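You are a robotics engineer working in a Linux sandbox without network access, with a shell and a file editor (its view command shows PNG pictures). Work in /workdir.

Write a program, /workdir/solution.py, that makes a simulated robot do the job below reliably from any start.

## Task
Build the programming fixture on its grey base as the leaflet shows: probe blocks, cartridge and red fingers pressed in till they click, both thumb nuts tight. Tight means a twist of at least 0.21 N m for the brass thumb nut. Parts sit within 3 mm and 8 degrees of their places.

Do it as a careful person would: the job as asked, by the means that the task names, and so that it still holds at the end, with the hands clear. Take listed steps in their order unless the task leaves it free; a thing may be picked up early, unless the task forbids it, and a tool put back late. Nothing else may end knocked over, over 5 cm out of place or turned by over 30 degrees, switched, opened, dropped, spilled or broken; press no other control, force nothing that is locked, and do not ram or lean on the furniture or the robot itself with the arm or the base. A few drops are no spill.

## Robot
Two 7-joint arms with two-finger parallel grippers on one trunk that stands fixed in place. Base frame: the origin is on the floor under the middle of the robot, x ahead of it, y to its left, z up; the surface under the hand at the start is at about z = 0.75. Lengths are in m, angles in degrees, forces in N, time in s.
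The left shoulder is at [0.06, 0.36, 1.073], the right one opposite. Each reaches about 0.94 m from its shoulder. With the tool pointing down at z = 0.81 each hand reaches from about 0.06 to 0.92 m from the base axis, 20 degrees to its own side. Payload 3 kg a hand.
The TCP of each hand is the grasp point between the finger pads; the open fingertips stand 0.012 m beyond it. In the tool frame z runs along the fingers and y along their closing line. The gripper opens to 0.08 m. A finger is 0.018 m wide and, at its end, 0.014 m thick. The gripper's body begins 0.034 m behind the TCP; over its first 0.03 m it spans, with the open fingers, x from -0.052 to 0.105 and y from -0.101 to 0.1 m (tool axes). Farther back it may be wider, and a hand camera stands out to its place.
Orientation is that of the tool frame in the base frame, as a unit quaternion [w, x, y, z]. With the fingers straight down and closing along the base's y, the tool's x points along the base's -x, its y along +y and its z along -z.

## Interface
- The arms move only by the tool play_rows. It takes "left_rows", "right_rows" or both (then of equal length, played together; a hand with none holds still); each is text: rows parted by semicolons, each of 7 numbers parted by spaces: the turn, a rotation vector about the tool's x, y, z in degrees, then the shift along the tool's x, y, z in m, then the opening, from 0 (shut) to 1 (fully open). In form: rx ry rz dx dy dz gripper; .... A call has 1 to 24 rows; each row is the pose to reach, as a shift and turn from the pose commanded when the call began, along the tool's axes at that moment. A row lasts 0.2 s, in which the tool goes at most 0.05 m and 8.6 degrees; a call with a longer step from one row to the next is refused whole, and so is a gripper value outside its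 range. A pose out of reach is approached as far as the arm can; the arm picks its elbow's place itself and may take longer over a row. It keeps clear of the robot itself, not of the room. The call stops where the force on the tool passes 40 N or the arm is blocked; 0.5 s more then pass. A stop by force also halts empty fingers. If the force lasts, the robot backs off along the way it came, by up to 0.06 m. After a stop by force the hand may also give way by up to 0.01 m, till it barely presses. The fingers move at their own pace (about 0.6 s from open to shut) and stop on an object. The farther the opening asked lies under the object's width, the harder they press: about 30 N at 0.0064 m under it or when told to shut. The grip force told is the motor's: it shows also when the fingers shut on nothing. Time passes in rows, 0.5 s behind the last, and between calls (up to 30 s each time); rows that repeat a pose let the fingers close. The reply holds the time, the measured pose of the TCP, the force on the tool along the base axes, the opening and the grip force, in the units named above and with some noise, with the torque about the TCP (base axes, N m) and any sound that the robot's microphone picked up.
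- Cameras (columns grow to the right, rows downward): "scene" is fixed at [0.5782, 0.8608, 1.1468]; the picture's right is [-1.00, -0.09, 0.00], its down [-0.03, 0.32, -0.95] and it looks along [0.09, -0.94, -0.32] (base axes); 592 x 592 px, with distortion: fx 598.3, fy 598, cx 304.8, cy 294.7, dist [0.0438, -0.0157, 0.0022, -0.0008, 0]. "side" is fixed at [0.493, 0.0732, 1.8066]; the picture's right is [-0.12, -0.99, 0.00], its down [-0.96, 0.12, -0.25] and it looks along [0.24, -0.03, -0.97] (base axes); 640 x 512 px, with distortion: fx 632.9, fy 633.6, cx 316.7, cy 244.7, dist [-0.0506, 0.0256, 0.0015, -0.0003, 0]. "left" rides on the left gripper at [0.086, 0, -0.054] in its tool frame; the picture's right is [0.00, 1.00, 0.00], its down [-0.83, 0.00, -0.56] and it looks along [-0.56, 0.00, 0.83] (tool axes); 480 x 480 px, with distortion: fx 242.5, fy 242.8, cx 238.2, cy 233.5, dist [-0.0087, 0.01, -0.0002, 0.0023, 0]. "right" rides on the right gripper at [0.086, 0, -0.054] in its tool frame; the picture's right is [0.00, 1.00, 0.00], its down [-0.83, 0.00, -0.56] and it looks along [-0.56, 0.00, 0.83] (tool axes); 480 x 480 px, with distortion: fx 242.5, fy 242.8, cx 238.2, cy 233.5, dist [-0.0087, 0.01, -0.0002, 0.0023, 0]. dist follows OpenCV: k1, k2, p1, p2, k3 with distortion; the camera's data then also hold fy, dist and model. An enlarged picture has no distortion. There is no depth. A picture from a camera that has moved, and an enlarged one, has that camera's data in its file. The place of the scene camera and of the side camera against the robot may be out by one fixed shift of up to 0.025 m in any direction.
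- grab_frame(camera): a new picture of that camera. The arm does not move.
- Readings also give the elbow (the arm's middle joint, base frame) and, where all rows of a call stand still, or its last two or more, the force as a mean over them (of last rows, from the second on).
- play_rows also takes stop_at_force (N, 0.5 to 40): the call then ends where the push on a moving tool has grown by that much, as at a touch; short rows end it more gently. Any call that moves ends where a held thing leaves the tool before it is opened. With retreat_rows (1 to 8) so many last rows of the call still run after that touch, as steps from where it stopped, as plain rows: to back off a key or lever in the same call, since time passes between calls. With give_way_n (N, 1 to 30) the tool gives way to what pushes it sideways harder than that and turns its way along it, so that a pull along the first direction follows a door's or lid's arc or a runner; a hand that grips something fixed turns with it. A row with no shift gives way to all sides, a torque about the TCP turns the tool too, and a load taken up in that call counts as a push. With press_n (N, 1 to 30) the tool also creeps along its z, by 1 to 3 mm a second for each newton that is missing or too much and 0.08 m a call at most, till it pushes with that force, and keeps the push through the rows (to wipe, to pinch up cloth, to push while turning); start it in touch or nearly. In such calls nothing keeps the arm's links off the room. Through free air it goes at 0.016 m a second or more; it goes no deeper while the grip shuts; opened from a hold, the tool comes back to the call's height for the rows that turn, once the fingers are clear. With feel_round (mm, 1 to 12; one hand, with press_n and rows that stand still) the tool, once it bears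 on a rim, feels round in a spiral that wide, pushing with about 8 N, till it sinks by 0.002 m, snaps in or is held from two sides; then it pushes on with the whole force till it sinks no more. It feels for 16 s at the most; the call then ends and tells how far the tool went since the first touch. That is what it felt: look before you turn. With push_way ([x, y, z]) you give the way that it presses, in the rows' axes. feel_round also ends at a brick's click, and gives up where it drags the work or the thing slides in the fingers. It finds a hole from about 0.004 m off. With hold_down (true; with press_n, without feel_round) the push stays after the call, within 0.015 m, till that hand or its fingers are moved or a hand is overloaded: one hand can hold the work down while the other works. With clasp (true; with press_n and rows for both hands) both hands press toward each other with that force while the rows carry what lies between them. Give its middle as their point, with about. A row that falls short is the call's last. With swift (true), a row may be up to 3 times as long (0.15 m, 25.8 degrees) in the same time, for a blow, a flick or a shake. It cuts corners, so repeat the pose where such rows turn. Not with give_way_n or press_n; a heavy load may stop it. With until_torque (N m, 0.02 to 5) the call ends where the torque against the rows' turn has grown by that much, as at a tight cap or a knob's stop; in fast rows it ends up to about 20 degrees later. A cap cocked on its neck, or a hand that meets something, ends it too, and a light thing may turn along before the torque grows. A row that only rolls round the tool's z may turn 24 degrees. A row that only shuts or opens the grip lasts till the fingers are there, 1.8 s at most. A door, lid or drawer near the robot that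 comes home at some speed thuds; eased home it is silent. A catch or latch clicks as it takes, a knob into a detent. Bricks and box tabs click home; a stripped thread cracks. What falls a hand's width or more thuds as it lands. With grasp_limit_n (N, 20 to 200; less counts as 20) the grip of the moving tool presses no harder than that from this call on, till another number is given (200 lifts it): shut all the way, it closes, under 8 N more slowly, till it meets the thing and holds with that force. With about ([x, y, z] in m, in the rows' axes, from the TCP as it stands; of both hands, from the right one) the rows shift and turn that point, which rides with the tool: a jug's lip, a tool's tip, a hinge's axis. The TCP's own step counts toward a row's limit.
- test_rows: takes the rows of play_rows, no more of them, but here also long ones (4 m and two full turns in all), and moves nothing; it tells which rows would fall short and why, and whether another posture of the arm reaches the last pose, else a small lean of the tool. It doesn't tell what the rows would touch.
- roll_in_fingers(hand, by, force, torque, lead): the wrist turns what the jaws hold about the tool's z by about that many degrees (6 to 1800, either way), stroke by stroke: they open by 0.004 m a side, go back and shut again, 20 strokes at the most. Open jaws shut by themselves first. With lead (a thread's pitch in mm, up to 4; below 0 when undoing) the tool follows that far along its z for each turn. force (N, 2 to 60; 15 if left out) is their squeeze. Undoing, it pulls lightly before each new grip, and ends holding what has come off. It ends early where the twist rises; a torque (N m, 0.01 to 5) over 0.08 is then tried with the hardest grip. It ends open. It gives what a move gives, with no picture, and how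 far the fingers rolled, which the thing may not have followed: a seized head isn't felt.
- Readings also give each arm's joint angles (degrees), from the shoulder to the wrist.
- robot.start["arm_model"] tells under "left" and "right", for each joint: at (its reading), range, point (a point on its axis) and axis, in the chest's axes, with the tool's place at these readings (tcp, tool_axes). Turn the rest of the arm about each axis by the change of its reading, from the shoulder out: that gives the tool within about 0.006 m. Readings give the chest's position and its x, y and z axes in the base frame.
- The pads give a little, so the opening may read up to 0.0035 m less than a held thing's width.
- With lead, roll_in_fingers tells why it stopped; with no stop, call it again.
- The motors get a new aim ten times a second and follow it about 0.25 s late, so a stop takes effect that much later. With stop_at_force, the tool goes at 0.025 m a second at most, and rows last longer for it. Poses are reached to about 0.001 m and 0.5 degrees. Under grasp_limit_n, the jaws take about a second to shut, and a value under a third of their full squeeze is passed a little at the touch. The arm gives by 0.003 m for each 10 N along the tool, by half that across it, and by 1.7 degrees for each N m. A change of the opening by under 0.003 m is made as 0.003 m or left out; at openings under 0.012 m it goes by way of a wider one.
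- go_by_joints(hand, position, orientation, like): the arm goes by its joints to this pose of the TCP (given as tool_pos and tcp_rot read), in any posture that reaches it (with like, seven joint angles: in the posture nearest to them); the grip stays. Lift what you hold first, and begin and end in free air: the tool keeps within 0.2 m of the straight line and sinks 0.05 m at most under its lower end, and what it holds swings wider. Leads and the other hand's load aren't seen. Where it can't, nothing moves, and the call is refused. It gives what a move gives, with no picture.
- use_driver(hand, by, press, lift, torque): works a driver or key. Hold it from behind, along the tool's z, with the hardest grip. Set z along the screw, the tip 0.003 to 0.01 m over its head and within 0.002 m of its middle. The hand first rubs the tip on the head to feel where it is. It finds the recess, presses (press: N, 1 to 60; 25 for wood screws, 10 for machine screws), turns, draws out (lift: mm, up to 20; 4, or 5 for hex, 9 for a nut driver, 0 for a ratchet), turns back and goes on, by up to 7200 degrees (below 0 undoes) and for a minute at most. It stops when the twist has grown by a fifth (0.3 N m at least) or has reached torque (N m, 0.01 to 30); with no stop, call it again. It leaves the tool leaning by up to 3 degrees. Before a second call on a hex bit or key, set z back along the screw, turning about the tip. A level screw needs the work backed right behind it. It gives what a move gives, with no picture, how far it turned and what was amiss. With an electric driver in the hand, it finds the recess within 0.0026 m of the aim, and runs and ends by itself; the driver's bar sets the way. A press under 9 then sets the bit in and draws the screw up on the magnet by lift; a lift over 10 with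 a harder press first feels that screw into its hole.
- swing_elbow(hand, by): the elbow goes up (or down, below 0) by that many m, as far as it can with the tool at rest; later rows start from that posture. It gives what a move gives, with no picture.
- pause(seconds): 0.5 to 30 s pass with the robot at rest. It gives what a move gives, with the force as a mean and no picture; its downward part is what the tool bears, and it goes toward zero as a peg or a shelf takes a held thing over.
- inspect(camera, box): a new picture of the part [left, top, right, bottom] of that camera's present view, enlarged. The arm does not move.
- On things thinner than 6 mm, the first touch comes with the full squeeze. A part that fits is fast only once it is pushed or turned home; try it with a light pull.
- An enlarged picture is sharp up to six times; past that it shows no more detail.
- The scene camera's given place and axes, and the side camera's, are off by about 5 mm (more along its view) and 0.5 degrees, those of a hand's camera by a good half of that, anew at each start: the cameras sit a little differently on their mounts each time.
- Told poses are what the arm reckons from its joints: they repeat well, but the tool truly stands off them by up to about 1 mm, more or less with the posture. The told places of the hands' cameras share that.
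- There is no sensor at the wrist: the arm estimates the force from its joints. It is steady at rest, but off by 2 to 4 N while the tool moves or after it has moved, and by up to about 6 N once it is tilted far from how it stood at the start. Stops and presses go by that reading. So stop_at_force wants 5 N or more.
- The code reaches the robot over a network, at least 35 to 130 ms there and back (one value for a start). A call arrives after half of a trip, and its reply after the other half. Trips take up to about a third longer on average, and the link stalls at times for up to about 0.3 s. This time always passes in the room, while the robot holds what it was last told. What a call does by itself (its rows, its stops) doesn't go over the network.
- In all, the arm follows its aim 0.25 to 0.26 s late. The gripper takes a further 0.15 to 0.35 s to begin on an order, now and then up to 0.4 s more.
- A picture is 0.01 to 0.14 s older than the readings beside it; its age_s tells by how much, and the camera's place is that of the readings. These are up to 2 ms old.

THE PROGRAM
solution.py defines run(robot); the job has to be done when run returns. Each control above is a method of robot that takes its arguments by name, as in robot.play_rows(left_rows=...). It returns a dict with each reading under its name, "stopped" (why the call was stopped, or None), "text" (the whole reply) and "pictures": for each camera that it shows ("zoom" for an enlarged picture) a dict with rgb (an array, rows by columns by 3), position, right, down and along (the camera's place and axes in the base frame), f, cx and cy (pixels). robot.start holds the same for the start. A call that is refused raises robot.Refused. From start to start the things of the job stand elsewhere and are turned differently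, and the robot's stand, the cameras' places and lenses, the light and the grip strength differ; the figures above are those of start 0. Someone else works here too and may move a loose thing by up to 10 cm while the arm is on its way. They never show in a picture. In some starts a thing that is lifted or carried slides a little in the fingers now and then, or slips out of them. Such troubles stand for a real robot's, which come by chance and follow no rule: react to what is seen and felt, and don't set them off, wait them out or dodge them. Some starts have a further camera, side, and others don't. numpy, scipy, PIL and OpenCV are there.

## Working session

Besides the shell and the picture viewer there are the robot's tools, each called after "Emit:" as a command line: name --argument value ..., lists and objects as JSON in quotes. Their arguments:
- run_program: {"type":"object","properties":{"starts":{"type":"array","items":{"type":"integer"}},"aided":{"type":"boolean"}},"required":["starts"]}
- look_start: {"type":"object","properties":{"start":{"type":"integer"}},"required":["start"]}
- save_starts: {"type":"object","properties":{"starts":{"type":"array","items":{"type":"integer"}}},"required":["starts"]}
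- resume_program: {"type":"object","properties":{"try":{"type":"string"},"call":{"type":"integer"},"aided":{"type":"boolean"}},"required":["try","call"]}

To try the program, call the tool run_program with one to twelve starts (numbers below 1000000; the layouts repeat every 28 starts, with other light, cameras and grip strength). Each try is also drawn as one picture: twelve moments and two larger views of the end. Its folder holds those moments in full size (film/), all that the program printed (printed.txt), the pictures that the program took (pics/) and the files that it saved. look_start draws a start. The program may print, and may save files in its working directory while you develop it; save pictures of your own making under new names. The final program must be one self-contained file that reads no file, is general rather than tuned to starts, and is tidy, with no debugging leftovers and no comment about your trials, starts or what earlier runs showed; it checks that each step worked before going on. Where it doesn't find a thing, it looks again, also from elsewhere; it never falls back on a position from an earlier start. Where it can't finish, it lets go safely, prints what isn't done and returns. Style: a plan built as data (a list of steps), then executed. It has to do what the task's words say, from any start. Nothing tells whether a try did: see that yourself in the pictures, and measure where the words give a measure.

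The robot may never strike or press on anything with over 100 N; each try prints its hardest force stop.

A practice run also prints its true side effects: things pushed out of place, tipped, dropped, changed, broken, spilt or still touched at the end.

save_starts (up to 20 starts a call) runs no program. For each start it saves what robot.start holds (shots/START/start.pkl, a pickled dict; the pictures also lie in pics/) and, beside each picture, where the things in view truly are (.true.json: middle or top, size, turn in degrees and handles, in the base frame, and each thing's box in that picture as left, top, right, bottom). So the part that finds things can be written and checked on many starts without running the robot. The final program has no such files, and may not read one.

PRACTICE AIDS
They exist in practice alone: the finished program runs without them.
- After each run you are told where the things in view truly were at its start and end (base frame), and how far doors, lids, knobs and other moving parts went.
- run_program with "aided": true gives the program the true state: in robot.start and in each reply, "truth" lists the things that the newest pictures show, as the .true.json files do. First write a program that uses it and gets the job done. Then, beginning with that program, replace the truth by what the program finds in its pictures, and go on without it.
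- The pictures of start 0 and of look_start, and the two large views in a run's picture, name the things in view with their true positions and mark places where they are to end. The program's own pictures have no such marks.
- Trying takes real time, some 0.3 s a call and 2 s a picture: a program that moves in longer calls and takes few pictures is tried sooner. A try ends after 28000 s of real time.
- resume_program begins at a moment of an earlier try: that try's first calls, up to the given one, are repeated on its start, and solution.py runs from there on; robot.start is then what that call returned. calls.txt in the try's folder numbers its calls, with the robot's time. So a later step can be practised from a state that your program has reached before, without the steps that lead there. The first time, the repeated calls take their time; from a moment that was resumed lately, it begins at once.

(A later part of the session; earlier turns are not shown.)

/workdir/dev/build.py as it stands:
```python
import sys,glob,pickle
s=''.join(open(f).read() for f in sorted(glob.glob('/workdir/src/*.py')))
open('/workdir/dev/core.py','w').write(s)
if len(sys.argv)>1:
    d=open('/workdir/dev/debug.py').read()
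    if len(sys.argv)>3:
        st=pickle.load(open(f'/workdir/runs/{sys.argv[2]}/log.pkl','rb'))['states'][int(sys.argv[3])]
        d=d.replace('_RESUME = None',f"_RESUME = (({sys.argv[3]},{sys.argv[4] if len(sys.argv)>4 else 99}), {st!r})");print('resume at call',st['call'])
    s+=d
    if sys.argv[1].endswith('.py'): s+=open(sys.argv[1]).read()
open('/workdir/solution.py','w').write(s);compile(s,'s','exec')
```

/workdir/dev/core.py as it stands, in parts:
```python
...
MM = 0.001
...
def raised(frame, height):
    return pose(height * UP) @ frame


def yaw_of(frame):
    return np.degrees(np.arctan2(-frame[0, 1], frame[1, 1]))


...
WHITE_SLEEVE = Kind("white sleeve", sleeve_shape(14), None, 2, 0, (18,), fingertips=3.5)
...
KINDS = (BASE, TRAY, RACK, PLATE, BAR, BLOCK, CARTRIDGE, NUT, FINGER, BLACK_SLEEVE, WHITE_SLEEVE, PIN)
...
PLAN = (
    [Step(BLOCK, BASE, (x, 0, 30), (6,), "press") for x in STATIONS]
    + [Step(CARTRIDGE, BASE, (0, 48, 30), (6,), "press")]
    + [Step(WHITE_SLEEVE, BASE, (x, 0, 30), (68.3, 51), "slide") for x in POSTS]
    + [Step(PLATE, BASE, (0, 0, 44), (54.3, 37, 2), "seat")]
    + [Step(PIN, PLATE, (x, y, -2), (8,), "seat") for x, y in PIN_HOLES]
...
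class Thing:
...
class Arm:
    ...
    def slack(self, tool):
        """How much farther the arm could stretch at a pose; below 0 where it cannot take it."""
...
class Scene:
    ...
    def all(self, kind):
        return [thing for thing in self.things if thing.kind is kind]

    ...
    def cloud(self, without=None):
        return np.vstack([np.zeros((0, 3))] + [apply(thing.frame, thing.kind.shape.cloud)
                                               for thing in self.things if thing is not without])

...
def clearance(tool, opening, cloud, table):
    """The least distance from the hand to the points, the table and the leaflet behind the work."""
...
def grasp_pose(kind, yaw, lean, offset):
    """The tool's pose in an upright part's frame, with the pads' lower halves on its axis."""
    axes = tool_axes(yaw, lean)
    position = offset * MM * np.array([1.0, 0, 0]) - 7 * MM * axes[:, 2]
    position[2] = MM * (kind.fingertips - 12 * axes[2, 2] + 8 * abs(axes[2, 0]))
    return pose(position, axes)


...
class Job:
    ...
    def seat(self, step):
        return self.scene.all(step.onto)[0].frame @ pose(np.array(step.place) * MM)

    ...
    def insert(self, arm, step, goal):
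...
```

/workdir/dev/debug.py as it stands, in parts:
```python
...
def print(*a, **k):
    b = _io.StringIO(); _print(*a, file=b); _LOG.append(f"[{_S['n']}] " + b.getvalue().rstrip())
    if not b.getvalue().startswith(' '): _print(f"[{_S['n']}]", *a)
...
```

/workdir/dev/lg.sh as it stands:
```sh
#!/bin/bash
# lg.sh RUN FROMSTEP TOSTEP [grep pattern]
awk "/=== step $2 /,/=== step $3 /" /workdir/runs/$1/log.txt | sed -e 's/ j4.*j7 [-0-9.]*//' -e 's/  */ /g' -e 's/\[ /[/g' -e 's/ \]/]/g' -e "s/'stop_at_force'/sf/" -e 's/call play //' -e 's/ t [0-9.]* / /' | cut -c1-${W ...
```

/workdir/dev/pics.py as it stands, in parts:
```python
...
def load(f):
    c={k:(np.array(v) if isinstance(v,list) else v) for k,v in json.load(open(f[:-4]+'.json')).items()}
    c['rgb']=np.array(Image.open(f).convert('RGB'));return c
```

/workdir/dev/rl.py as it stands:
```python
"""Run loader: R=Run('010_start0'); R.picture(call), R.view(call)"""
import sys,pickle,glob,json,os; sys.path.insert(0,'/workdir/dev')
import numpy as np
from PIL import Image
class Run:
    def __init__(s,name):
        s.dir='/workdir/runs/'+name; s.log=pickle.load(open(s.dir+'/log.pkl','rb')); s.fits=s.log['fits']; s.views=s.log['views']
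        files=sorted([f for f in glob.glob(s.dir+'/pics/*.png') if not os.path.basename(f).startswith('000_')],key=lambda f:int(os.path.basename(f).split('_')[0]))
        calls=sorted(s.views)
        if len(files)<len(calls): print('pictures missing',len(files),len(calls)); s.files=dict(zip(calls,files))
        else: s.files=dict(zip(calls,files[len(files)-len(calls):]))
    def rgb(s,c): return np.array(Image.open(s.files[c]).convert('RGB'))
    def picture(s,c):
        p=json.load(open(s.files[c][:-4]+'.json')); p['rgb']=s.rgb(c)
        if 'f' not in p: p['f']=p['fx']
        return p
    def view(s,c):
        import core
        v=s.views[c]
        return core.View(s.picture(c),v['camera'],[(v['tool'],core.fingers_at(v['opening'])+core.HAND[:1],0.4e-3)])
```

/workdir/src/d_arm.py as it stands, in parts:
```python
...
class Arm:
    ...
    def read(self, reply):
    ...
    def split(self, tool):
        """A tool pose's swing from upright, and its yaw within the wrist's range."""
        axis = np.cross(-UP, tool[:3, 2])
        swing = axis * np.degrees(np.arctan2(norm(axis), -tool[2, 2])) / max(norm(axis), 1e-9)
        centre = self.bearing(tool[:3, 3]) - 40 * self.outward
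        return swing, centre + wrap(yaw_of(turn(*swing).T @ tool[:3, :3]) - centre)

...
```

```bash
cd /workdir; cat dev/slips.py; python3 dev/slips.py runs/010* runs/011* runs/012* | cut -c1-220 | head -50; for s in 1 3 5; do grep -n "no hand" runs/012_start$s/log.txt | head -1; grep "route" runs/012_start$s/log.txt | cut -c1-200| tail -2; done
```

```text
"""slips.py RUN...: slips and slides, with where the things ended"""
import sys,re; sys.path.insert(0,'/workdir/dev')
from rl import *
for name in sys.argv[1:]:
    name=os.path.basename(name);R=Run(name);L=open(R.dir+'/log.txt').read().split('\n');step='';prev=''
    for l in L:
        if '=== step' in l: step=re.search(r'step \d+ (.*) clock',l)[1]
        if ' call ' not in l: continue
        c=int(l[1:l.index(']')]);pos=re.search(r't [\d.]+ \[([^\]]*)\]',l)[1].split()
        if 'left the tool' in l:
            a=max(k for k in R.views if k<c);b=min([k for k in R.views if k>c+1] or [a]);key=step.split()[-1]
            A=[t['centre'] for t in R.views[a]['truth'] or []];B=[(t['name'],t['centre'],t['tilt']) for t in R.views[b]['truth'] or [] if t['centre'] not in A and key in t['name']]
            print(name,c,step,'SLIP from',*prev,'at',*pos,re.findall(r"heard[^']*",l),B)
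        prev=pos
370:[378] no hand can bring the white sleeve to its place
[294]   route [599.89  39.86 765.41] left cost 1.1 width 0.044 lean 12 yaw 0 -> 0 slack 20 at [-0.   -1.46 30.4 ]
[332]   route [833.41 330.7  760.79] left cost 2.5 width 0.018000000000000002 lean 4 yaw -9 -> -20 slack 69 at [-0.08 -0.48 16.03]
308:[323] no hand can bring the white sleeve to its place
[247]   route [599.44  40.11 764.33] left cost 1.0 width 0.044 lean 12 yaw 0 -> 0 slack 20 at [-0.   -1.46 30.4 ]
[281]   route [867.18 299.71 761.08] left cost 2.1 width 0.018000000000000002 lean 16 yaw -40 -> -20 slack 106 at [-1.24 -1.48 17.24]
263:[284] no hand can bring the white sleeve to its place
[208]   route [ 617.9  -214.55  764.44] left cost 1.1 width 0.044 lean 12 yaw -6 -> 0 slack 20 at [-0.   -1.46 30.4 ]
[240]   route [822.65 305.7  760.44] left cost 2.3 width 0.018000000000000002 lean 4 yaw -10 -> -20 slack 69 at [-0.08 -0.48 16.03]Traceback (most recent call last):
  File "/workdir/dev/slips.py", line 5, in <module>
    name=os.path.basename(name);R=Run(name);L=open(R.dir+'/log.txt').read().split('\n');step='';prev=''
                                  ~~~^^^^^^
  File "/workdir/dev/rl.py", line 7, in __init__
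    s.dir='/workdir/runs/'+name; s.log=pickle.load(open(s.dir+'/log.pkl','rb')); s.fits=s.log['fits']; s.views=s.log['views']
                                                   ~~~~^^^^^^^^^^^^^^^^^^^^^^^
FileNotFoundError: [Errno 2] No such file or directory: '/workdir/runs/011_start0/log.pkl'
```

View /workdir/start0/pics/000_side.png

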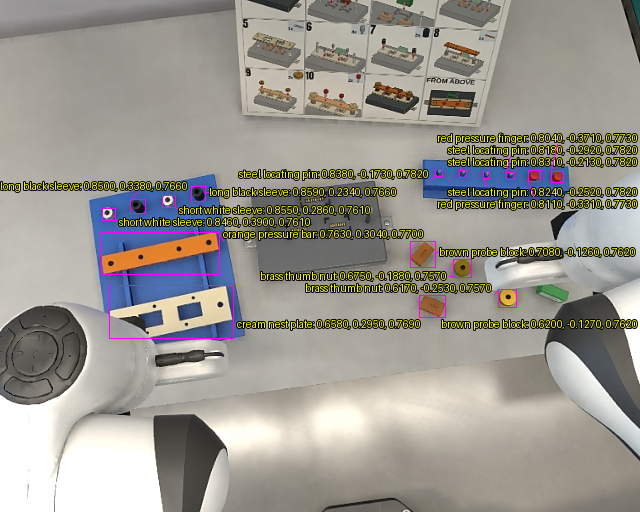

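```bash
cd /workdir; python3 dev/slips.py runs/010* runs/012* | cut -c1-220 | head -50; python3 - <<'E'
import json,glob,numpy as np
for s in range(0,28,3):
    T={}
    for f in glob.glob(f'/workdir/shots/{s}/pics/*.true.json')+glob.glob(f'/workdir/shots/{s}/*.true.json'):
        d=json.load(open(f));d=d['things'] if isinstance(d,dict) else d
        for t in d: T[(t['name'],tuple(t.get('centre') or t.get('top')))]=t
    if s==0: print(sorted({k[0] for k in T}));print([t for k,t in T.items() if 'leaf' in k[0] or 'stand' in k[0]])
    print(s,len(T),[(k[0][:5],k[1],t.get('yaw')) for k,t in T.items() if 'leaf' in k[0] or 'white' in k[0]])
E
```

```text
012_start0 729 thumb nut SLIP from 769.4 122.5 848.2 at 770.9 122.7 887. [] []
012_start0 1137 thumb nut SLIP from 769.6 120.4 876.2 at 600.7 41. 876.7 ['heard: thud'] []
012_start4 196 cartridge SLIP from 662.1 -367.1 808.3 at 619.3 -99.2 807.4 [] []
012_start4 250 white sleeve SLIP from 832. 260.2 780.1 at 831.3 260.3 835.8 [] [('short white sleeve', [0.832, 0.26, 0.761], 0)]
012_start5 204 cartridge SLIP from 620.9 -289.9 805.4 at 610.2 -121. 806.5 [] []
['brass thumb nut', 'brown probe block', 'cream nest plate', 'long black sleeve', 'orange pressure bar', 'red pressure finger', 'short white sleeve', 'steel locating pin']
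[]
0 16 [('short', (0.846, 0.39, 0.761), -85.0), ('short', (0.855, 0.286, 0.761), -85.0)]
3 16 [('short', (0.843, 0.402, 0.761), -76.0), ('short', (0.867, 0.301, 0.761), -76.0)]
6 16 [('short', (0.815, 0.355, 0.761), -97.0), ('short', (0.802, 0.252, 0.761), -97.0)]
9 16 [('short', (0.803, 0.484, 0.761), -76.0), ('short', (0.827, 0.383, 0.761), -76.0)]
12 16 [('short', (0.842, 0.437, 0.761), -94.0), ('short', (0.836, 0.333, 0.761), -94.0)]
15 16 [('short', (0.829, 0.424, 0.761), -87.0), ('short', (0.835, 0.321, 0.761), -87.0)]
18 16 [('short', (0.812, 0.388, 0.761), -84.0), ('short', (0.823, 0.284, 0.761), -84.0)]
21 16 [('short', (0.862, 0.369, 0.761), -117.0), ('short', (0.815, 0.276, 0.761), -117.0)]
24 16 [('short', (0.847, 0.416, 0.761), -99.0), ('short', (0.831, 0.313, 0.761), -99.0)]
27 16 [('short', (0.811, 0.5, 0.761), -65.0), ('short', (0.854, 0.406, 0.761), -65.0)]
```

```bash
cd /workdir; python3 dev/build.py; cat > /tmp/r1.py <<'E'
import sys,pickle; sys.path.insert(0,'/workdir/dev')
from core import *
np.set_printoptions(precision=1,suppress=True,linewidth=200)
class R: start=pickle.load(open('/workdir/shots/1/start.pkl','rb'))
job=Job(R);st=pickle.load(open('/workdir/runs/012_start1/log.pkl','rb'))['states'][4]
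job.scene.table=st['table'];job.scene.things=[Thing(KINDS[a],np.array(b),None if c is None else PLAN[c]) for a,b,c in st['things']]
for t in job.scene.things: print(t.kind.name,t.frame[:3,3]*1e3,round(yaw_of(t.frame)),bool(t.step))
t=[t for t in job.scene.all(WHITE_SLEEVE) if not t.step][0];cloud=job.scene.cloud(t);seat=job.seat(PLAN[4])
for side in ('left','right'):
  arm=job.arms[side]
  for lean in (0,8,16,24):
    for nm,F in (('take',t.frame),('set',raised(seat,PLAN[4].end*MM))):
        print(side,lean,nm,[(y,int(arm.slack(F@grasp_pose(t.kind,y,lean,0))*1e3),round(float(clearance(F@grasp_pose(t.kind,y,lean,0),0.025,cloud,job.scene.table)*1e3))) for y in range(0,360,30)])
E
python3 /tmp/r1.py
```

```text
grey base [769.8  39.8 749.8] -90 False
blue rack [ 851.4 -304.   749.8] -104 False
probe block [769.8  71.8 779.8] -90 True
probe block [769.7   7.8 779.8] -90 True
cartridge [817.8  39.8 779.8] -90 True
thumb nut [ 643.4 -108.   749.8] -89 False
thumb nut [ 641.3 -171.4  749.8] -89 False
red finger [ 836.5 -361.6  754.8] -89 False
red finger [ 826.7 -400.5  754.8] -92 False
locating pin [ 876.1 -206.6  771.8] -90 False
locating pin [ 866.2 -245.6  771.8] -90 False
locating pin [ 856.6 -284.4  771.8] -90 False
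locating pin [ 846.9 -323.3  771.8] -91 False
blue tray [730.5 371.7 749.8] 82 False
nest plate [644.3 384.1 765.8] -98 False
pressure bar [748.2 368.9 765.8] -98 False
black sleeve [825.9 279.3 753.8] -92 False
black sleeve [840.9 382.1 753.8] -91 False
white sleeve [848.4 433.6 753.8] -90 False
white sleeve [769.7 121.5 780.1] -100 True
left 0 take [(0, 8, -24), (30, 8, -21), (60, 8, -4), (90, 8, -5), (120, 8, -4), (150, 8, -22), (180, 8, -24), (210, -1000, -21), (240, -1000, -12), (270, 8, -20), (300, 8, -12), (330, 8, -22)]
left 0 set [(0, -9, 9), (30, -9, 9), (60, -9, 9), (90, -9, 9), (120, -9, 9), (150, -9, 9), (180, -1000, 9), (210, -1000, 9), (240, -9, 9), (270, -9, 9), (300, -9, 9), (330, -9, 9)]
left 8 take [(0, 5, -25), (30, 20, -16), (60, 30, -4), (90, 35, -5), (120, 33, -4), (150, 24, -17), (180, 10, -26), (210, -1000, -26), (240, -1000, -29), (270, -19, -37), (300, -17, -28), (330, -7, -26)]
left 8 set [(0, 3, 10), (30, 14, 10), (60, 18, 10), (90, 14, 10), (120, 4, 10), (150, -10, 10), (180, -1000, 10), (210, -1000, 10), (240, -39, 10), (270, -35, 10), (300, -25, 10), (330, -10, 10)]
left 16 take [(0, 1, -27), (30, 29, -11), (60, 49, -4), (90, 58, -5), (120, 54, -4), (150, 37, -12), (180, 10, -28), (210, -1000, -30), (240, -1000, -44), (270, -50, -53), (300, -45, -43), (330, -26, -31)]
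left 16 set [(0, 15, 11), (30, 35, 11), (60, 43, 11), (90, 36, 11), (120, 16, 11), (150, -11, 11), (180, -1000, 11), (210, -1000, 11), (240, -71, 11), (270, -63, 11), (300, -41, 11), (330, -12, 11)]
left 24 take [(0, -4, -30), (30, 36, -7), (60, 65, -4), (90, 77, -5), (120, 71, -4), (150, 47, -8), (180, 9, -31), (210, -1000, -35), (240, -1000, -57), (270, -82, -67), (300, -74, -57), (330, -45, -36)]
left 24 set [(0, 25, 11), (30, 54, 11), (60, 64, 11), (90, 54, 11), (120, 26, 11), (150, -14, 11), (180, -1000, 11), (210, -1000, 11), (240, -103, 11), (270, -91, 3), (300, -59, 11), (330, -15, 11)]
right 0 take [(0, -1000, -24), (30, -315, -21), (60, -315, -4), (90, -315, -5), (120, -315, -4), (150, -315, -22), (180, -315, -24), (210, -315, -21), (240, -315, -12), (270, -315, -20), (300, -315, -12), (330, -1000, -22)]
right 0 set [(0, -1000, 9), (30, 28, 9), (60, 28, 9), (90, 28, 9), (120, 28, 9), (150, 28, 9), (180, 28, 9), (210, 28, 9), (240, 28, 9), (270, 28, 9), (300, -1000, 9), (330, -1000, 9)]
right 8 take [(0, -1000, -25), (30, -1000, -16), (60, -308, -4), (90, -296, -5), (120, -289, -4), (150, -289, -17), (180, -296, -26), (210, -308, -26), (240, -323, -29), (270, -336, -37), (300, -344, -28), (330, -1000, -26)]
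right 8 set [(0, -1000, 10), (30, 30, 10), (60, 44, 10), (90, 53, 10), (120, 56, 10), (150, 51, 10), (180, 39, 10), (210, 24, 10), (240, 10, 10), (270, 1, 10), (300, -1000, 10), (330, -1000, 10)]
right 16 take [(0, -1000, -27), (30, -1000, -11), (60, -302, -4), (90, -278, -5), (120, -265, -4), (150, -265, -12), (180, -279, -28), (210, -303, -30), (240, -332, -44), (270, -359, -53), (300, -374, -43), (330, -1000, -31)]
right 16 set [(0, -1000, 11), (30, 31, 11), (60, 58, 11), (90, 76, 11), (120, 80, 11), (150, 71, 11), (180, 49, 11), (210, 20, 11), (240, -8, 11), (270, -27, 11), (300, -1000, 11), (330, -1000, 11)]
right 24 take [(0, -1000, -30), (30, -1000, -7), (60, -298, -4), (90, -263, -5), (120, -245, -4), (150, -245, -8), (180, -264, -31), (210, -299, -35), (240, -342, -57), (270, -382, -67), (300, -405, -57), (330, -1000, -36)]
right 24 set [(0, -1000, 11), (30, 31, 11), (60, 71, 11), (90, 95, 11), (120, 101, 11), (150, 88, 11), (180, 56, 11), (210, 13, 11), (240, -28, 11), (270, -57, 3), (300, -1000, 11), (330, -1000, 11)]
```

```bash
cd /workdir; W=330 dev/lg.sh 012_start0 13 14 | head -48 | grep -v "fit#" ; grep -n "call roll" runs/010_start0/log.txt | cut -c1-420; grep -n roll runs/012_start0/calls.txt | head
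```

```text
[642] === step 13 thumb nut clock 675.9 real 490
[642] route [619.24 -252.75 758.43] right cost 0.0 width 0.028 lean 0 yaw 11 -> 40 slack 127 at [0. -0. 15.5]
[642] route [619.24 -252.75 758.43] left cost 0.0 width 0.028 lean -0 yaw -29 -> -20 slack 58 at [-0. -0. 15.5]
[643] l 16 [440.5 459.2 1005.9] F [-0.5, 0.2, -0.4] o 0.0364 0.2
[644] r 10 [618.8 -251.5 812.] F [0.3, 0.4, -2.1] o 0.0349 0.1
[647] r 6 {sf: 9} [618.2 -253.2 782.2] F [1.4, 0.3, -1.3] o 0.0349 0.1
[650] r 3 {sf: 9} [617.7 -252.7 768.] F [1.9, 0.4, -0.9] o 0.0349 0.0
[653] r 1 [617.7 -252.8 766.6] F [2.1, 0.1, -0.9] o 0.0349 0.1
[654] r 3 [617.8 -252.8 766.6] F [2.1, 0.3, -0.7] o 0.027 29.9
[656] r 3 [617.4 -252.7 774.8] F [1.5, 0.0, -3.3] o 0.027 29.6
[658] r 1 [617.6 -252.7 789.9] F [-0.1, 0.5, -3.3] o 0.027 29.5
[659] r 9 [600.5 40. 789.6] F [1.7, 0.6, -3.1] o 0.027 29.5
[660] r 1 [600.4 40.7 781.1] F [1.1, 0.5, -1.9] o 0.027 29.5
[663] r 1 [600.2 41.2 770.8] F [0.9, 0.6, -1.5] o 0.027 30.5
[664] r 1 [599.7 40.6 770.5] F [0.9, 0.5, -1.8] o 0.027 29.7
[665] r 1 [599.7 40.5 770.3] F [0.8, 0.6, -1.9] o 0.027 29.8
[666] r 4 {sf: 7} [599.4 40.4 766.9] F [0.4, 1.1, -0.2] o 0.027 30.1
[667] height 0.4 of -0.5 nudge [0. 0. 0.] off [-0.33 -0.03]
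[668] r 3 [599.4 40.3 766.] F [0.6, 0.9, -1.0] o 0.0342 0.0
[669] r 5 [599.6 40. 810.6] F [0.0, 0.0, -1.7] o 0.0342 0.1
[670] route [600.01 40.34 758.43] left cost 0.0 width 0.028 lean 0 yaw -30 -> -20 slack 58 at [-0. -0. 15.5]
[671] r 16 [439.3 -459.5 1004.8] F [1.4, 0.2, -1.3] o 0.0342 0.0
[672] l 14 [600.3 40.7 810.2] F [-1.5, 1.4, -1.0] o 0.0364 0.2
[675] l 6 {sf: 9} [599.3 39.9 781.8] F [-1.7, 0.0, 1.2] o 0.0364 0.0
[678] l 4 {sf: 9} [600.7 39.6 766.3] F [-0.9, 1.6, 1.3] o 0.0364 0.1
[681] l 1 [599.6 39.7 766.7] F [-1.0, 1.5, 0.8] o 0.0364 0.0
[682] l 1 [599.6 40.7 765.4] F [-1.2, 1.4, 2.6] o 0.0364 0.0
[683] l 1 [599.6 39.6 766.6] F [-1.2, 1.9, 0.3] o 0.0364 0.1
[684] l 1 [599.6 39.6 766.5] F [-1.1, 1.8, 0.3] o 0.0364 0.1
[685] l 3 [599.6 40.6 766.6] F [-0.7, 0.9, 1.1] o 0.0266 29.9
674:[648]     call roll l 1 {'hand': 'left', 'by': 1800, 'force': 20, 'torque': 0.3, 'lead': 1.25} t 760.5 [770.  122.1 851.1] F [0.6, 1.7, -0.1] Tz 0.05 o 0.0418 0.0 j4 71.6 j7 -195.5  ['fingers rolled: 1110.0', 'strokes: 7']
676:[649]     call roll l 1 {'hand': 'left', 'by': 1800, 'force': 20, 'torque': 0.3, 'lead': 1.25} t 839.0 [770.3 122.8 848.6] F [-1.2, 1.3, -0.9] Tz 0.19 o 0.0418 0.0 j4 73.1 j7 -62.0 the twist at the wrist rose to the torque asked for ['fingers rolled: 730.0', 'strokes: 8', 'stopped: the twist at the wrist rose to the torque asked for']
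717:[686]     call roll r 1 {'hand': 'right', 'by': 1800, 'force': 20, 'torque': 0.3, 'lead': 1.25} t 940.0 [770.3 -42.1 860.2] F [0.0, -0.4, -2.4] Tz -0.2 o 0.0418 0.0 j4 59.1 j7 109.2  ['fingers rolled: 1010.0', 'strokes: 7']
719:[687]     call roll r 1 {'hand': 'right', 'by': 1800, 'force': 20, 'torque': 0.3, 'lead': 1.25} t 1002.9 [771.1 -41.5 863.1] F [1.8, 1.6, -1.5] Tz -0.05 o 0.0418 0.0 j4 59.6 j7 100.5  ['fingers rolled: 890.0', 'strokes: 6']
721:[688]     call roll r 1 {'hand': 'right', 'by': 1800, 'force': 20, 'torque': 0.3, 'lead': 1.25} t 1065.5 [769.8 -41.7 866.1] F [1.0, 0.1, -2.1] Tz -0.04 o 0.0414 0.0 j4 60.9 j7 100.6  ['fingers rolled: 900.0', 'strokes: 6']
723:[689]     call roll r 1 {'hand': 'right', 'by': 1800, 'force': 20, 'torque': 0.3, 'lead': 1.25} t 1128.7 [770.2 -42.  866.9] F [1.1, 0.7, -2.9] Tz -0.23 o 0.0414 0.0 j4 60.7 j7 101.2  ['fingers rolled: 900.0', 'strokes: 6']
707:707 808.5 s roll_in_fingers
708:708 871.7 s roll_in_fingers
709:709 951.9 s roll_in_fingers
710:710 1032.6 s roll_in_fingers
```

```bash
cd /workdir; W=330 dev/lg.sh 012_start0 13 14 | awk '/^\[69[0-9]\]|^\[70[0-9]\]|^\[71[0-6]\]/'; tail -30 runs/012_start0/printed.txt | cut -c1-200 | head -20
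```

```text
[690] l 6 [769.5 122.5 878.1] F [-0.4, 0.7, -0.4] o 0.0266 30.2
[692] fit#248 check_load thumb nut 1 q=0.98 [770.12 122.28 868.92] yaw -49.89 tilt 0.6 d [-0.01 0. -0.] [-0. -0.01 0.] true-err [0.12 0.28 0.92] tilt 1
[692] fit#249 check_load thumb nut 1 q=0.99 [769.92 122.35 869.05] yaw -49.90 tilt 0.5 d [0.22 -0. -0.13] [0. 0.03 0.01] true-err [-0.08 0.35 1.05] tilt 1
[693] l 1 [769.6 121.2 868.4] F [-1.4, 1.3, -0.5] o 0.0266 29.7
[694] l 1 [769.7 122.8 868.4] F [-0.7, 0.3, -0.8] o 0.0266 30.4
[695] l 1 [769.7 122.6 868.4] F [-0.7, 0.4, -0.7] o 0.0266 29.9
[696] l 1 [769.7 122.9 867.] F [-0.1, 0.6, -0.9] o 0.0266 30.0
[697] l 1 [769.6 122.5 867.9] F [-0.9, 0.1, -1.3] o 0.0266 30.0
[698] l 11 {sf: 7} [770. 122.3 855.9] F [-1.2, 1.1, 0.3] o 0.0266 30.2
[699] fit#250 check_load thumb nut 1 q=0.82 [770.43 122.04 847.49] yaw -49.89 tilt 0.2 d [-0.01 0. -0.02] [0. 0. -0.] true-err [0.43 0.04 0.49] tilt 0
[699] fit#251 check_load thumb nut 1 q=0.99 [770.02 122.2 847.61] yaw -49.90 tilt 0.2 d [0.45 0. -0.09] [-0.04 -0.01 0.01] true-err [0.02 0.2 0.61] tilt 0
[699] height 7.2 of 6.5 nudge [0. 0. 0.] off [-0.11 0.1]
[700] l 3 [769.9 122.1 855.1] F [-0.9, -0.3, -0.2] o 0.0335 0.0
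[701] l 1 [769.9 122.1 855.1] F [-1.0, 0.0, -0.3] o 0.0335 0.1
[702] l 1 [769.6 122.4 855.1] F [-1.1, -0.2, 0.7] o 0.0335 0.0
[703] l 1 [770.9 122.4 855.] F [-1.5, -0.1, 0.2] o 0.0335 0.0
[704] l 1 [770.9 122.5 855.] F [-1.4, 0.0, -0.1] o 0.0335 0.1
[705] l 1 [769.8 121.3 855.1] F [-1.4, 0.2, 0.0] o 0.0335 0.2
[706] l 1 [769.8 122.4 855.] F [-1.2, -0.5, 0.3] o 0.0335 0.1
[707] call roll l 1 {'hand': 'left', 'by': 1800, 'force': 20, 'torque': 0.3, 'lead': 1.25} [770.2 121.8 851.6] F [-1.1, 0.6, 0.1] o 0.0418 0.1 ['fingers rolled: 1110.0', 'strokes: 7']
[708] call roll l 1 {'hand': 'left', 'by': 1800, 'force': 20, 'torque': 0.3, 'lead': 1.25} [770.3 121.7 849.3] F [-0.6, 2.2, 0.0] o 0.0418 0.1 ['fingers rolled: 900.0', 'strokes: 6']
[709] call roll l 1 {'hand': 'left', 'by': 1800, 'force': 20, 'torque': 0.3, 'lead': 1.25} [769.6 121.6 848.5] F [-1.7, 0.2, -0.4] o 0.0421 0.0 ['fingers rolled: 830.0', 'strokes: 8']
[710] call roll l 1 {'hand': 'left', 'by': 1800, 'force': 20, 'torque': 0.3, 'lead': 1.25} [769.9 122.1 848.9] F [0.3, 0.2, 0.8] o 0.0421 0.1 ['fingers rolled: 489.0', 'strokes: 10']
[711] l 3 [769.9 122.1 848.9] F [0.5, 0.4, 0.8] o 0.0353 0.0
[712] l 5 [769.3 122.2 894.6] F [0.5, 0.1, -0.9] o 0.0353 0.0
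[714] fit#252 confirm thumb nut 1 q=0.91 [770.47 121.93 839.95] yaw -49.87 tilt 0.0 d [0.35 -0.01 -0.49] [-0. 0.03 0.06] true-err [0.47 -0.07 0.95] tilt 0
[714] confirm 0.91 0.64
[714] the thumb nut does not get tight
[714] route [770.47 121.93 839.95] left cost 0.0 width 0.028 lean -0 yaw -20 -> -20 slack 58 at [-0. -0. 15.5]
[715] l 3 [770.9 121.8 894.] F [-1.8, 2.1, 0.0] o 0.0353 0.0
[714] the thumb nut does not get tight
[729] the left arm stopped: stopped in row 2 (left hand): the held thing left the tool; the commanded pose is now the measured one
[730] the thumb nut slipped out of the fingers
[798] the thumb nut is no longer where it was
[957] the thumb nut does not go down into its place
[1133] the thumb nut does not go down into its place
[1137] the left arm stopped: stopped in row 6 (left hand): the held thing left the tool; the commanded pose is now the measured one
[1142] gave up
real 1279
```

```bash
cd /workdir; cat > solution.py <<'E'
import numpy as np
L=[]
def run(robot):
    def play(rows,**k):
        return robot.play_rows(left_rows=";".join(" ".join(f"{v:.5f}" for v in r) for r in rows),**k)
    def nut():
        r=robot.grab_frame(camera='left');t=r['truth'];t=t['things'] if isinstance(t,dict) else t
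        t=min([x for x in t if 'nut' in x['name']],key=lambda x:abs(x['centre'][1]-0.122));return t['centre'][2],t['yaw'],t['tilt']
    def rep(n,r,see=False):
        ex=[l[:90] for l in r['text'].split('\n') if not l.startswith(('left_','right_','chest','clock'))]
        L.append(f"{n} t{r['clock']} z{r['left_tool_pos']} F{r['left_force']} T{r['left_ft_torque']} o{r['left_opening']} g{r['left_grasp_force']} j7 {r['left_joint angles'][6]} {ex} {nut() if see else ''}")
    r=robot.pause(seconds=0.5);rep('start',r,True)
    j=r['left_joint angles'][6]
    r=play([(0,0,-20*k,0,0,0,0.45) for k in range(1,6)]);rep('back',r)
    try:
        for s in range(13):
            r=play([(0,0,0,0,0,0,0)]*3);rep('shut',r)
            r=play([(0,0,20*k,0,0,20*k/360*0.00125,0) for k in range(1,11)],until_torque=0.15);rep('turn',r,True)
            if r['stopped']: break
            r=play([(0,0,0,0,0,0,0.45)]*2);rep('open',r)
            r=play([(0,0,-20*k,0,0,0,0.45) for k in range(1,11)]);rep('back',r)
        r=robot.pause(seconds=1);rep('pause',r)
        for s in range(25):
            r=play([(0,0,3,0,0,0,0)]*3);rep('inc',r,True)
            if 'crack' in r['text']: break
        r=play([(0,0,0,0,0,0,0.45)]*3);rep('open',r,True)
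    finally:
        open('log.txt','w').write('\n'.join(L))
E
```

```text
(no output)
```

Emit:
resume_program --try "012_start0" --call 706 --aided true

```text
start 0: the program ran to its end; ended at 782 s after 59 calls; force stops 0; side effects: none; picture: runs/014_start0/film.png
truly, at the start (base frame, m): cream nest plate middle [0.658, 0.295, 0.769], turned -85.0 degrees; orange pressure bar middle [0.763, 0.304, 0.77], turned -85.0 degrees; short white sleeve middle [0.846, 0.39, 0.761], turned -85.0 degrees; long black sleeve middle [0.85, 0.338, 0.766], turned -85.0 degrees; short white sleeve middle [0.855, 0.286, 0.761], turned -85.0 degrees; long black sleeve middle [0.859, 0.234, 0.766], turned -85.0 degrees; steel locating pin middle [0.838, -0.173, 0.782], turned -100.0 degrees; steel locating pin middle [0.831, -0.213, 0.782], turned -100.0 degrees; steel locating pin middle [0.824, -0.252, 0.782], turned -100.0 degrees; steel locating pin middle [0.818, -0.292, 0.782], turned -100.0 degrees; brown probe block middle [0.708, -0.126, 0.762], turned -48.0 degrees; red pressure finger middle [0.811, -0.331, 0.773], turned -100.0 degrees; brass thumb nut middle [0.675, -0.188, 0.757], turned -70.0 degrees; brown probe block middle [0.62, -0.127, 0.762], turned -121.0 degrees; red pressure finger middle [0.804, -0.371, 0.773], turned -100.0 degrees; brass thumb nut middle [0.617, -0.253, 0.757], turned -76.0 degrees
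truly, at the end (base frame, m): cream nest plate middle [0.77, 0.04, 0.797], turned -90.0 degrees; orange pressure bar middle [0.77, 0.04, 0.828], turned -90.0 degrees; short white sleeve middle [0.77, 0.122, 0.787], turned -108.0 degrees; long black sleeve middle [0.77, 0.122, 0.812], turned -100.0 degrees; short white sleeve middle [0.77, -0.042, 0.787], turned -110.0 degrees; long black sleeve middle [0.77, -0.042, 0.812], turned -94.0 degrees; steel locating pin middle [0.75, 0.081, 0.802], turned -81.0 degrees; steel locating pin middle [0.79, 0.063, 0.802], turned -89.0 degrees; steel locating pin middle [0.79, -0.001, 0.802], turned -62.0 degrees; steel locating pin middle [0.75, 0.017, 0.802], turned -41.0 degrees; brown probe block middle [0.77, 0.008, 0.793], turned -90.0 degrees; red pressure finger middle [0.811, -0.331, 0.773], turned -100.0 degrees; brass thumb nut middle [0.675, -0.188, 0.757], turned -70.0 degrees; brown probe block middle [0.77, 0.072, 0.793], turned -89.0 degrees; red pressure finger middle [0.804, -0.371, 0.773], turned -100.0 degrees; brass thumb nut middle [0.77, 0.122, 0.846], turned -167.0 degrees
```

```bash
cd /workdir; cut -c1-230 runs/014_start0/log.txt | head -14
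```

```text
start t743.9 z[0.77, 0.1224, 0.855] F[-0.9, -0.6, 0.3] T[0.04, -0.01, 0.03] o0.0335 g0.0 j7 15.2 [] (0.847, -36.0, 0)
back t745.7 z[0.7704, 0.1217, 0.8556] F[-0.2, -0.3, -0.2] T[-0.06, 0.08, 0.05] o0.0367 g0.0 j7 108.5 ["left joints allow a turn about the tool's z of: [330.0, -30.0]"] 
shut t747.2 z[0.7701, 0.1219, 0.8554] F[0.2, -0.2, 0.0] T[0.0, 0.09, 0.05] o0.0274 g30.1 j7 108.5 ["left joints allow a turn about the tool's z of: [330.0, -30.0]"] 
turn t748.9 z[0.77, 0.122, 0.8552] F[-1.4, -0.4, -1.7] T[0.11, -0.05, 0.05] o0.0274 g29.9 j7 55.8 ["left joints allow a turn about the tool's z of: [270.0, -80.0]", 'stopped in row 4 (left hand): the torque grew by the amount aske
pause t750.5 z[0.77, 0.122, 0.8552] F[-1.6, 0.8, -1.7] T[0.07, -0.05, 0.03] o0.0274 g29.9 j7 55.7 [] 
inc t751.7 z[0.77, 0.122, 0.8552] F[-1.2, -0.4, 1.4] T[0.02, 0.0, 0.04] o0.0274 g29.6 j7 53.2 ["left joints allow a turn about the tool's z of: [270.0, -90.0]"] (0.847, -95.0, 0)
inc t752.9 z[0.77, 0.122, 0.8552] F[-1.0, 1.3, 0.8] T[-0.05, -0.16, 0.07] o0.0274 g30.0 j7 50.2 ["left joints allow a turn about the tool's z of: [270.0, -90.0]"] (0.847, -98.0, 0)
inc t754.1 z[0.77, 0.122, 0.8552] F[0.0, 1.6, 0.7] T[-0.29, 0.07, 0.17] o0.0274 g29.9 j7 47.2 ["left joints allow a turn about the tool's z of: [260.0, -90.0]"] (0.847, -101.0, 0)
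inc t755.3 z[0.77, 0.122, 0.8552] F[1.1, 1.2, 1.4] T[-0.1, 0.21, 0.18] o0.0274 g29.9 j7 44.6 ["left joints allow a turn about the tool's z of: [260.0, -100.0]"] (0.847, -104.0, 0)
inc t756.5 z[0.77, 0.122, 0.8551] F[0.6, 0.2, 1.3] T[-0.02, 0.27, 0.21] o0.0274 g30.0 j7 41.6 ["left joints allow a turn about the tool's z of: [260.0, -100.0]"] (0.847, -107.0, 0)
inc t757.7 z[0.77, 0.122, 0.8551] F[-2.7, 0.3, 1.0] T[-0.04, -0.33, 0.14] o0.0274 g30.0 j7 38.8 ["left joints allow a turn about the tool's z of: [260.0, -100.0]"] (0.847, -110.0, 0)
inc t758.9 z[0.77, 0.122, 0.8551] F[0.4, 0.7, -0.6] T[0.03, 0.12, 0.09] o0.0274 g30.0 j7 35.8 ["left joints allow a turn about the tool's z of: [250.0, -110.0]"] (0.847, -113.0, 0)
inc t760.1 z[0.77, 0.122, 0.8551] F[0.0, 1.4, -0.9] T[-0.13, 0.17, 0.19] o0.0274 g30.2 j7 33.3 ["left joints allow a turn about the tool's z of: [250.0, -110.0]"] (0.847, -116.0, 0)
inc t761.3 z[0.77, 0.122, 0.8551] F[-0.1, 1.5, 0.2] T[0.08, 0.1, 0.11] o0.0274 g30.3 j7 30.2 ["left joints allow a turn about the tool's z of: [250.0, -110.0]"] (0.847, -119.0, 0)
```

```bash
cd /workdir; python3 - <<'E'
s=open('solution.py').read()
a=s.index("    try:");b=s.index("    finally")
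s=s[:a]+'''    try:
        for s in range(13):
            r=play([(0,0,0,0,0,0,0)]*3)
            if s<7:
                r=play([(0,0,20*k,0,0,20*k/360*0.00125,0) for k in range(1,13)]);rep('turn',r,True)
            else:
                for k in range(12):
                    r=play([(0,0,20,0,0,20/360*0.00125*(s<8),0)]*3);rep('inc',r,True)
                    if 'crack' in r['text']: return
                if s==9: break
            r=play([(0,0,0,0,0,0,0.45)]*2);rep('open',r,True)
            r=play([(0,0,-20*k,0,0,0,0.45) for k in range(1,13)])
'''+s[b:]
s=s.replace("if not l.startswith(('left_'","if 'allow' not in l and not l.startswith(('left_'")
open('solution.py','w').write(s)
E
```

```text
(no output)
```

Emit:
resume_program --try "012_start0" --call 706 --aided true

```text
start 0: the program ran to its end; ended at 865 s after 126 calls; force stops 0; side effects: flash nut is still touched; picture: runs/015_start0/film.png
truly, at the start (base frame, m): cream nest plate middle [0.658, 0.295, 0.769], turned -85.0 degrees; orange pressure bar middle [0.763, 0.304, 0.77], turned -85.0 degrees; short white sleeve middle [0.846, 0.39, 0.761], turned -85.0 degrees; long black sleeve middle [0.85, 0.338, 0.766], turned -85.0 degrees; short white sleeve middle [0.855, 0.286, 0.761], turned -85.0 degrees; long black sleeve middle [0.859, 0.234, 0.766], turned -85.0 degrees; steel locating pin middle [0.838, -0.173, 0.782], turned -100.0 degrees; steel locating pin middle [0.831, -0.213, 0.782], turned -100.0 degrees; steel locating pin middle [0.824, -0.252, 0.782], turned -100.0 degrees; steel locating pin middle [0.818, -0.292, 0.782], turned -100.0 degrees; brown probe block middle [0.708, -0.126, 0.762], turned -48.0 degrees; red pressure finger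 middle [0.811, -0.331, 0.773], turned -100.0 degrees; brass thumb nut middle [0.675, -0.188, 0.757], turned -70.0 degrees; brown probe block middle [0.62, -0.127, 0.762], turned -121.0 degrees; red pressure finger middle [0.804, -0.371, 0.773], turned -100.0 degrees; brass thumb nut middle [0.617, -0.253, 0.757], turned -76.0 degrees
truly, at the end (base frame, m): cream nest plate middle [0.77, 0.04, 0.797], turned -90.0 degrees; orange pressure bar middle [0.77, 0.04, 0.828], turned -90.0 degrees; short white sleeve middle [0.77, 0.122, 0.787], turned -108.0 degrees; long black sleeve middle [0.77, 0.122, 0.812], turned -100.0 degrees; short white sleeve middle [0.77, -0.042, 0.787], turned -110.0 degrees; long black sleeve middle [0.769, -0.042, 0.812], turned -94.0 degrees; steel locating pin middle [0.75, 0.081, 0.802], turned -81.0 degrees; steel locating pin middle [0.79, 0.063, 0.802], turned -89.0 degrees; steel locating pin middle [0.79, -0.001, 0.802], turned -62.0 degrees; steel locating pin middle [0.75, 0.017, 0.802], turned -41.0 degrees; brown probe block middle [0.77, 0.008, 0.793], turned -90.0 degrees; red pressure finger middle [0.811, -0.331, 0.773], turned -100.0 degrees; brass thumb nut middle [0.675, -0.188, 0.757], turned -70.0 degrees; brown probe block middle [0.77, 0.072, 0.793], turned -89.0 degrees; red pressure finger middle [0.804, -0.371, 0.773], turned -100.0 degrees; brass thumb nut middle [0.77, 0.122, 0.839], turned -40.0 degrees
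```

```bash
cd /workdir; cut -c1-230 runs/015_start0/log.txt | sed -e 's/ t[0-9.]* z\[[0-9.]*, [0-9.]*,/ /' 
```

```text
start  0.855] F[-0.9, -0.6, 0.3] T[0.04, -0.01, 0.03] o0.0335 g0.0 j7 15.2 [] (0.847, -36.0, 0)
back  0.8556] F[0.1, -0.5, -0.4] T[-0.05, 0.09, 0.07] o0.0367 g0.0 j7 108.2 [] 
turn  0.8547] F[-0.4, 0.2, -0.4] T[-0.11, 0.0, 0.1] o0.0274 g30.1 j7 -119.2 [] (0.846, 84.0, 0)
open  0.8547] F[-0.8, 0.9, -0.5] T[-0.12, -0.01, 0.12] o0.0364 g0.0 j7 -119.2 [] (0.846, 84.0, 0)
turn  0.8543] F[0.0, -0.4, 2.0] T[-0.04, 0.08, 0.02] o0.0274 g30.1 j7 -119.5 [] (0.845, -156.0, 0)
open  0.8538] F[-1.2, 0.0, -0.5] T[-0.07, 0.08, 0.13] o0.0364 g0.0 j7 -119.0 [] (0.845, -156.0, 0)
turn  0.8532] F[-1.9, 0.5, 0.8] T[-0.12, -0.12, 0.06] o0.0274 g29.7 j7 -119.5 [] (0.844, -36.0, 0)
open  0.8533] F[-1.7, 1.1, 0.8] T[-0.08, -0.11, 0.07] o0.0364 g0.0 j7 -119.4 [] (0.844, -36.0, 0)
turn  0.8524] F[-1.1, -0.2, 0.3] T[0.01, -0.12, 0.05] o0.0274 g30.1 j7 -119.4 [] (0.843, 84.0, 0)
open  0.8524] F[-1.4, 0.1, 0.3] T[0.0, -0.14, 0.05] o0.0364 g0.1 j7 -119.3 [] (0.843, 84.0, 0)
turn  0.8512] F[-0.5, -0.9, 0.4] T[0.12, 0.09, 0.07] o0.0274 g30.0 j7 -119.0 [] (0.843, -156.0, 0)
open  0.8513] F[-0.7, 0.2, 0.3] T[0.11, 0.03, 0.04] o0.0364 g0.0 j7 -119.0 [] (0.843, -156.0, 0)
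turn  0.8506] F[0.6, 1.9, 1.0] T[-0.19, 0.16, 0.01] o0.0274 g29.7 j7 -119.0 [] (0.842, -36.0, 0)
open  0.8507] F[1.1, 2.2, 1.2] T[-0.28, 0.18, 0.04] o0.0364 g0.0 j7 -118.9 [] (0.842, -36.0, 0)
turn  0.8499] F[3.3, -0.4, 0.9] T[0.0, 0.12, -0.01] o0.0274 g30.2 j7 -119.0 [] (0.841, 84.0, 0)
open  0.8497] F[-0.7, 2.1, -0.8] T[-0.28, 0.08, 0.04] o0.0364 g0.0 j7 -119.3 [] (0.841, 84.0, 0)
inc  0.8497] F[-1.6, 0.2, 0.1] T[0.08, -0.01, 0.12] o0.0274 g30.2 j7 90.6 [] (0.841, 64.0, 0)
inc  0.8496] F[-0.4, 0.6, 1.6] T[-0.21, -0.05, -0.03] o0.0274 g29.9 j7 71.9 [] (0.841, 44.0, 0)
inc  0.8495] F[-1.8, 1.6, -0.5] T[-0.09, -0.19, -0.02] o0.0274 g30.4 j7 53.5 [] (0.841, 24.0, 0)
inc  0.8494] F[-0.1, 0.7, -0.5] T[0.02, -0.06, -0.11] o0.0274 g30.4 j7 34.3 [] (0.841, 4.0, 0)
inc  0.8494] F[-0.5, 1.9, 0.7] T[-0.2, 0.14, 0.12] o0.0274 g29.7 j7 15.4 [] (0.841, -16.0, 0)
inc  0.8494] F[0.3, 2.1, 1.3] T[-0.26, -0.06, 0.15] o0.0274 g29.7 j7 -3.2 [] (0.841, -36.0, 0)
inc  0.8493] F[0.4, -0.1, 0.1] T[-0.01, 0.0, 0.09] o0.0274 g30.0 j7 -22.7 [] (0.84, -56.0, 0)
inc  0.8492] F[-3.2, 2.8, 0.7] T[-0.28, -0.25, 0.1] o0.0274 g29.8 j7 -41.2 [] (0.84, -76.0, 0)
inc  0.8492] F[-1.9, 0.9, -1.1] T[0.02, -0.24, -0.03] o0.0274 g30.2 j7 -60.7 [] (0.84, -96.0, 0)
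inc  0.8491] F[-1.3, 3.4, -1.1] T[-0.34, 0.08, -0.04] o0.0274 g29.5 j7 -80.3 [] (0.84, -116.0, 0)
inc  0.849] F[-0.2, -1.3, -0.4] T[-0.14, -0.1, 0.14] o0.0274 g30.2 j7 -99.2 [] (0.84, -136.0, 0)
inc  0.849] F[0.6, -0.1, 0.4] T[0.02, 0.15, 0.18] o0.0274 g29.9 j7 -119.0 [] (0.84, -156.0, 0)
open  0.849] F[0.9, -0.3, 0.3] T[0.06, 0.17, 0.21] o0.0364 g0.1 j7 -119.0 [] (0.84, -156.0, 0)
inc  0.8488] F[0.9, 0.5, 0.8] T[-0.21, 0.02, 0.12] o0.0274 g30.2 j7 91.0 [] (0.84, -176.0, 0)
inc  0.8487] F[-0.5, 1.4, 1.1] T[-0.1, 0.16, 0.02] o0.0274 g29.8 j7 71.9 [] (0.84, 164.0, 0)
inc  0.8487] F[-0.2, 1.4, -0.5] T[-0.32, -0.16, 0.0] o0.0274 g29.7 j7 53.7 [] (0.84, 144.0, 0)
inc  0.8486] F[-0.7, 0.2, -0.8] T[0.03, -0.09, 0.09] o0.0274 g30.1 j7 34.5 [] (0.84, 124.0, 0)
inc  0.8485] F[-0.4, 0.5, -0.9] T[-0.23, 0.08, 0.04] o0.0274 g29.3 j7 15.4 [] (0.84, 104.0, 0)
inc  0.8484] F[0.1, -0.6, 1.7] T[-0.01, 0.13, 0.08] o0.0274 g29.9 j7 -3.3 [] (0.84, 84.0, 0)
inc  0.8484] F[-2.0, 1.4, -1.1] T[-0.11, 0.01, 0.04] o0.0274 g29.7 j7 -22.4 [] (0.84, 64.0, 0)
inc  0.8483] F[-0.7, 2.2, -0.4] T[-0.26, 0.02, 0.09] o0.0274 g30.5 j7 -41.6 [] (0.84, 45.0, 0)
inc  0.8482] F[-2.6, -0.4, -1.7] T[0.06, -0.12, 0.06] o0.0274 g30.4 j7 -60.6 [] (0.84, 25.0, 0)
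inc  0.8482] F[-0.6, 1.2, 0.9] T[-0.24, 0.18, 0.03] o0.0274 g30.7 j7 -79.9 [] (0.839, 5.0, 0)
inc  0.8481] F[-1.1, 1.4, -0.6] T[0.09, 0.1, 0.1] o0.0274 g30.0 j7 -99.5 [] (0.839, -15.0, 0)
inc  0.8485] F[-0.6, 1.4, -0.6] T[-0.35, -0.01, 0.23] o0.0266 g29.8 j7 -118.3 [] (0.839, -25.0, 0)
open  0.8485] F[-0.5, 0.9, -0.9] T[-0.05, 0.16, 0.09] o0.0367 g0.1 j7 -118.8 [] (0.839, -25.0, 0)
inc  0.8491] F[-0.5, -1.1, -0.9] T[-0.12, 0.06, 0.33] o0.0266 g29.9 j7 91.5 [] (0.839, -39.0, 0)
inc  0.8492] F[0.2, -0.5, 0.3] T[0.15, 0.15, 0.0] o0.0266 g29.8 j7 72.1 [] (0.839, -39.0, 0)
inc  0.849] F[0.6, 0.4, -1.1] T[-0.32, 0.12, 0.1] o0.0274 g29.4 j7 54.1 [] (0.839, -39.0, 0)
inc  0.8491] F[0.0, 1.7, 0.4] T[0.1, 0.03, 0.36] o0.0266 g30.0 j7 35.2 [] (0.839, -39.0, 0)
inc  0.8491] F[-0.9, 0.2, -0.4] T[-0.04, -0.13, 0.08] o0.0266 g30.7 j7 15.5 [] (0.839, -40.0, 0)
inc  0.8492] F[-0.4, 2.5, 3.5] T[-0.07, 0.0, 0.04] o0.0274 g29.4 j7 -2.7 [] (0.839, -40.0, 0)
inc  0.8489] F[-0.8, -0.5, -0.8] T[0.09, -0.04, 0.27] o0.0266 g29.9 j7 -21.8 [] (0.839, -40.0, 0)
inc  0.8489] F[0.1, 0.1, 1.7] T[-0.08, 0.13, 0.16] o0.0266 g29.9 j7 -41.7 [] (0.839, -40.0, 0)
inc  0.8491] F[0.5, -0.8, -1.7] T[-0.04, -0.04, 0.12] o0.0274 g29.6 j7 -60.5 [] (0.839, -40.0, 0)
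inc  0.8491] F[-4.1, 1.3, 0.1] T[0.21, 0.21, 0.35] o0.0266 g29.7 j7 -79.8 [] (0.839, -40.0, 0)
inc  0.8493] F[-4.1, 2.4, 0.7] T[-0.2, -0.02, 0.01] o0.0266 g30.2 j7 -99.7 [] (0.839, -40.0, 0)
inc  0.8494] F[-3.3, 1.6, 1.8] T[-0.15, -0.31, 0.23] o0.0274 g29.8 j7 -118.4 [] (0.839, -40.0, 0)
```

```bash
cd /workdir
for s in 0 1 2 3 4 5; do grep -h "call play" runs/012_start$s/log.txt | sed -e 's/.* o [0-9.]* \([0-9.]*\) j4.*/\1/' | sort -n | tail -30 | head -1; done; tail -2 runs/015_start0/calls.txt
python3 - <<'E'
s=open('solution.py').read()
a=s.index("    j=r[");b=s.index("    finally")
s=s[:a]+'''    try:
        for th in (0.25,0.3,0.35,0.4,0.45,0.5,0.6):
          for rate in (4,):
            r=play([(0,0,0,0,0,0,0.45)]*2)
            back=r['left_joint angles'][6]-60
            r=play([(0,0,back*k/12,0,0,0,0.45) for k in range(1,13)])
            r=play([(0,0,0,0,0,0,0)]*3);rep('shut',r)
            r=play([(0,0,rate*k,0,0,0,0) for k in range(1,24)],until_torque=th);rep(f'turn{th}',r,True)
        for k in range(40):
            r=play([(0,0,1.5,0,0,0,0)]);L.append(f"{r['left_ft_torque'][2]} {r['left_opening']} {r['left_joint angles'][6]};")
        r=play([(0,0,0,0,0,0,0.45)]*2);rep('open',r,True)
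        for tq in (0.22,0.25,0.28):
            r=robot.roll_in_fingers(hand='left',by=360,force=30,torque=tq,lead=1.25);rep(f'roll{tq}',r,True)
'''+s[b:]
s=s.replace("'\\n'.join(L)","'\\n'.join(L).replace(';\\n','; ')")
open('solution.py','w').write(s)
E
```

```text
30.5
29.2
37.6
35.1
38.1
29.0
831 864.7 s play_rows
832 864.8 s grab_frame
```

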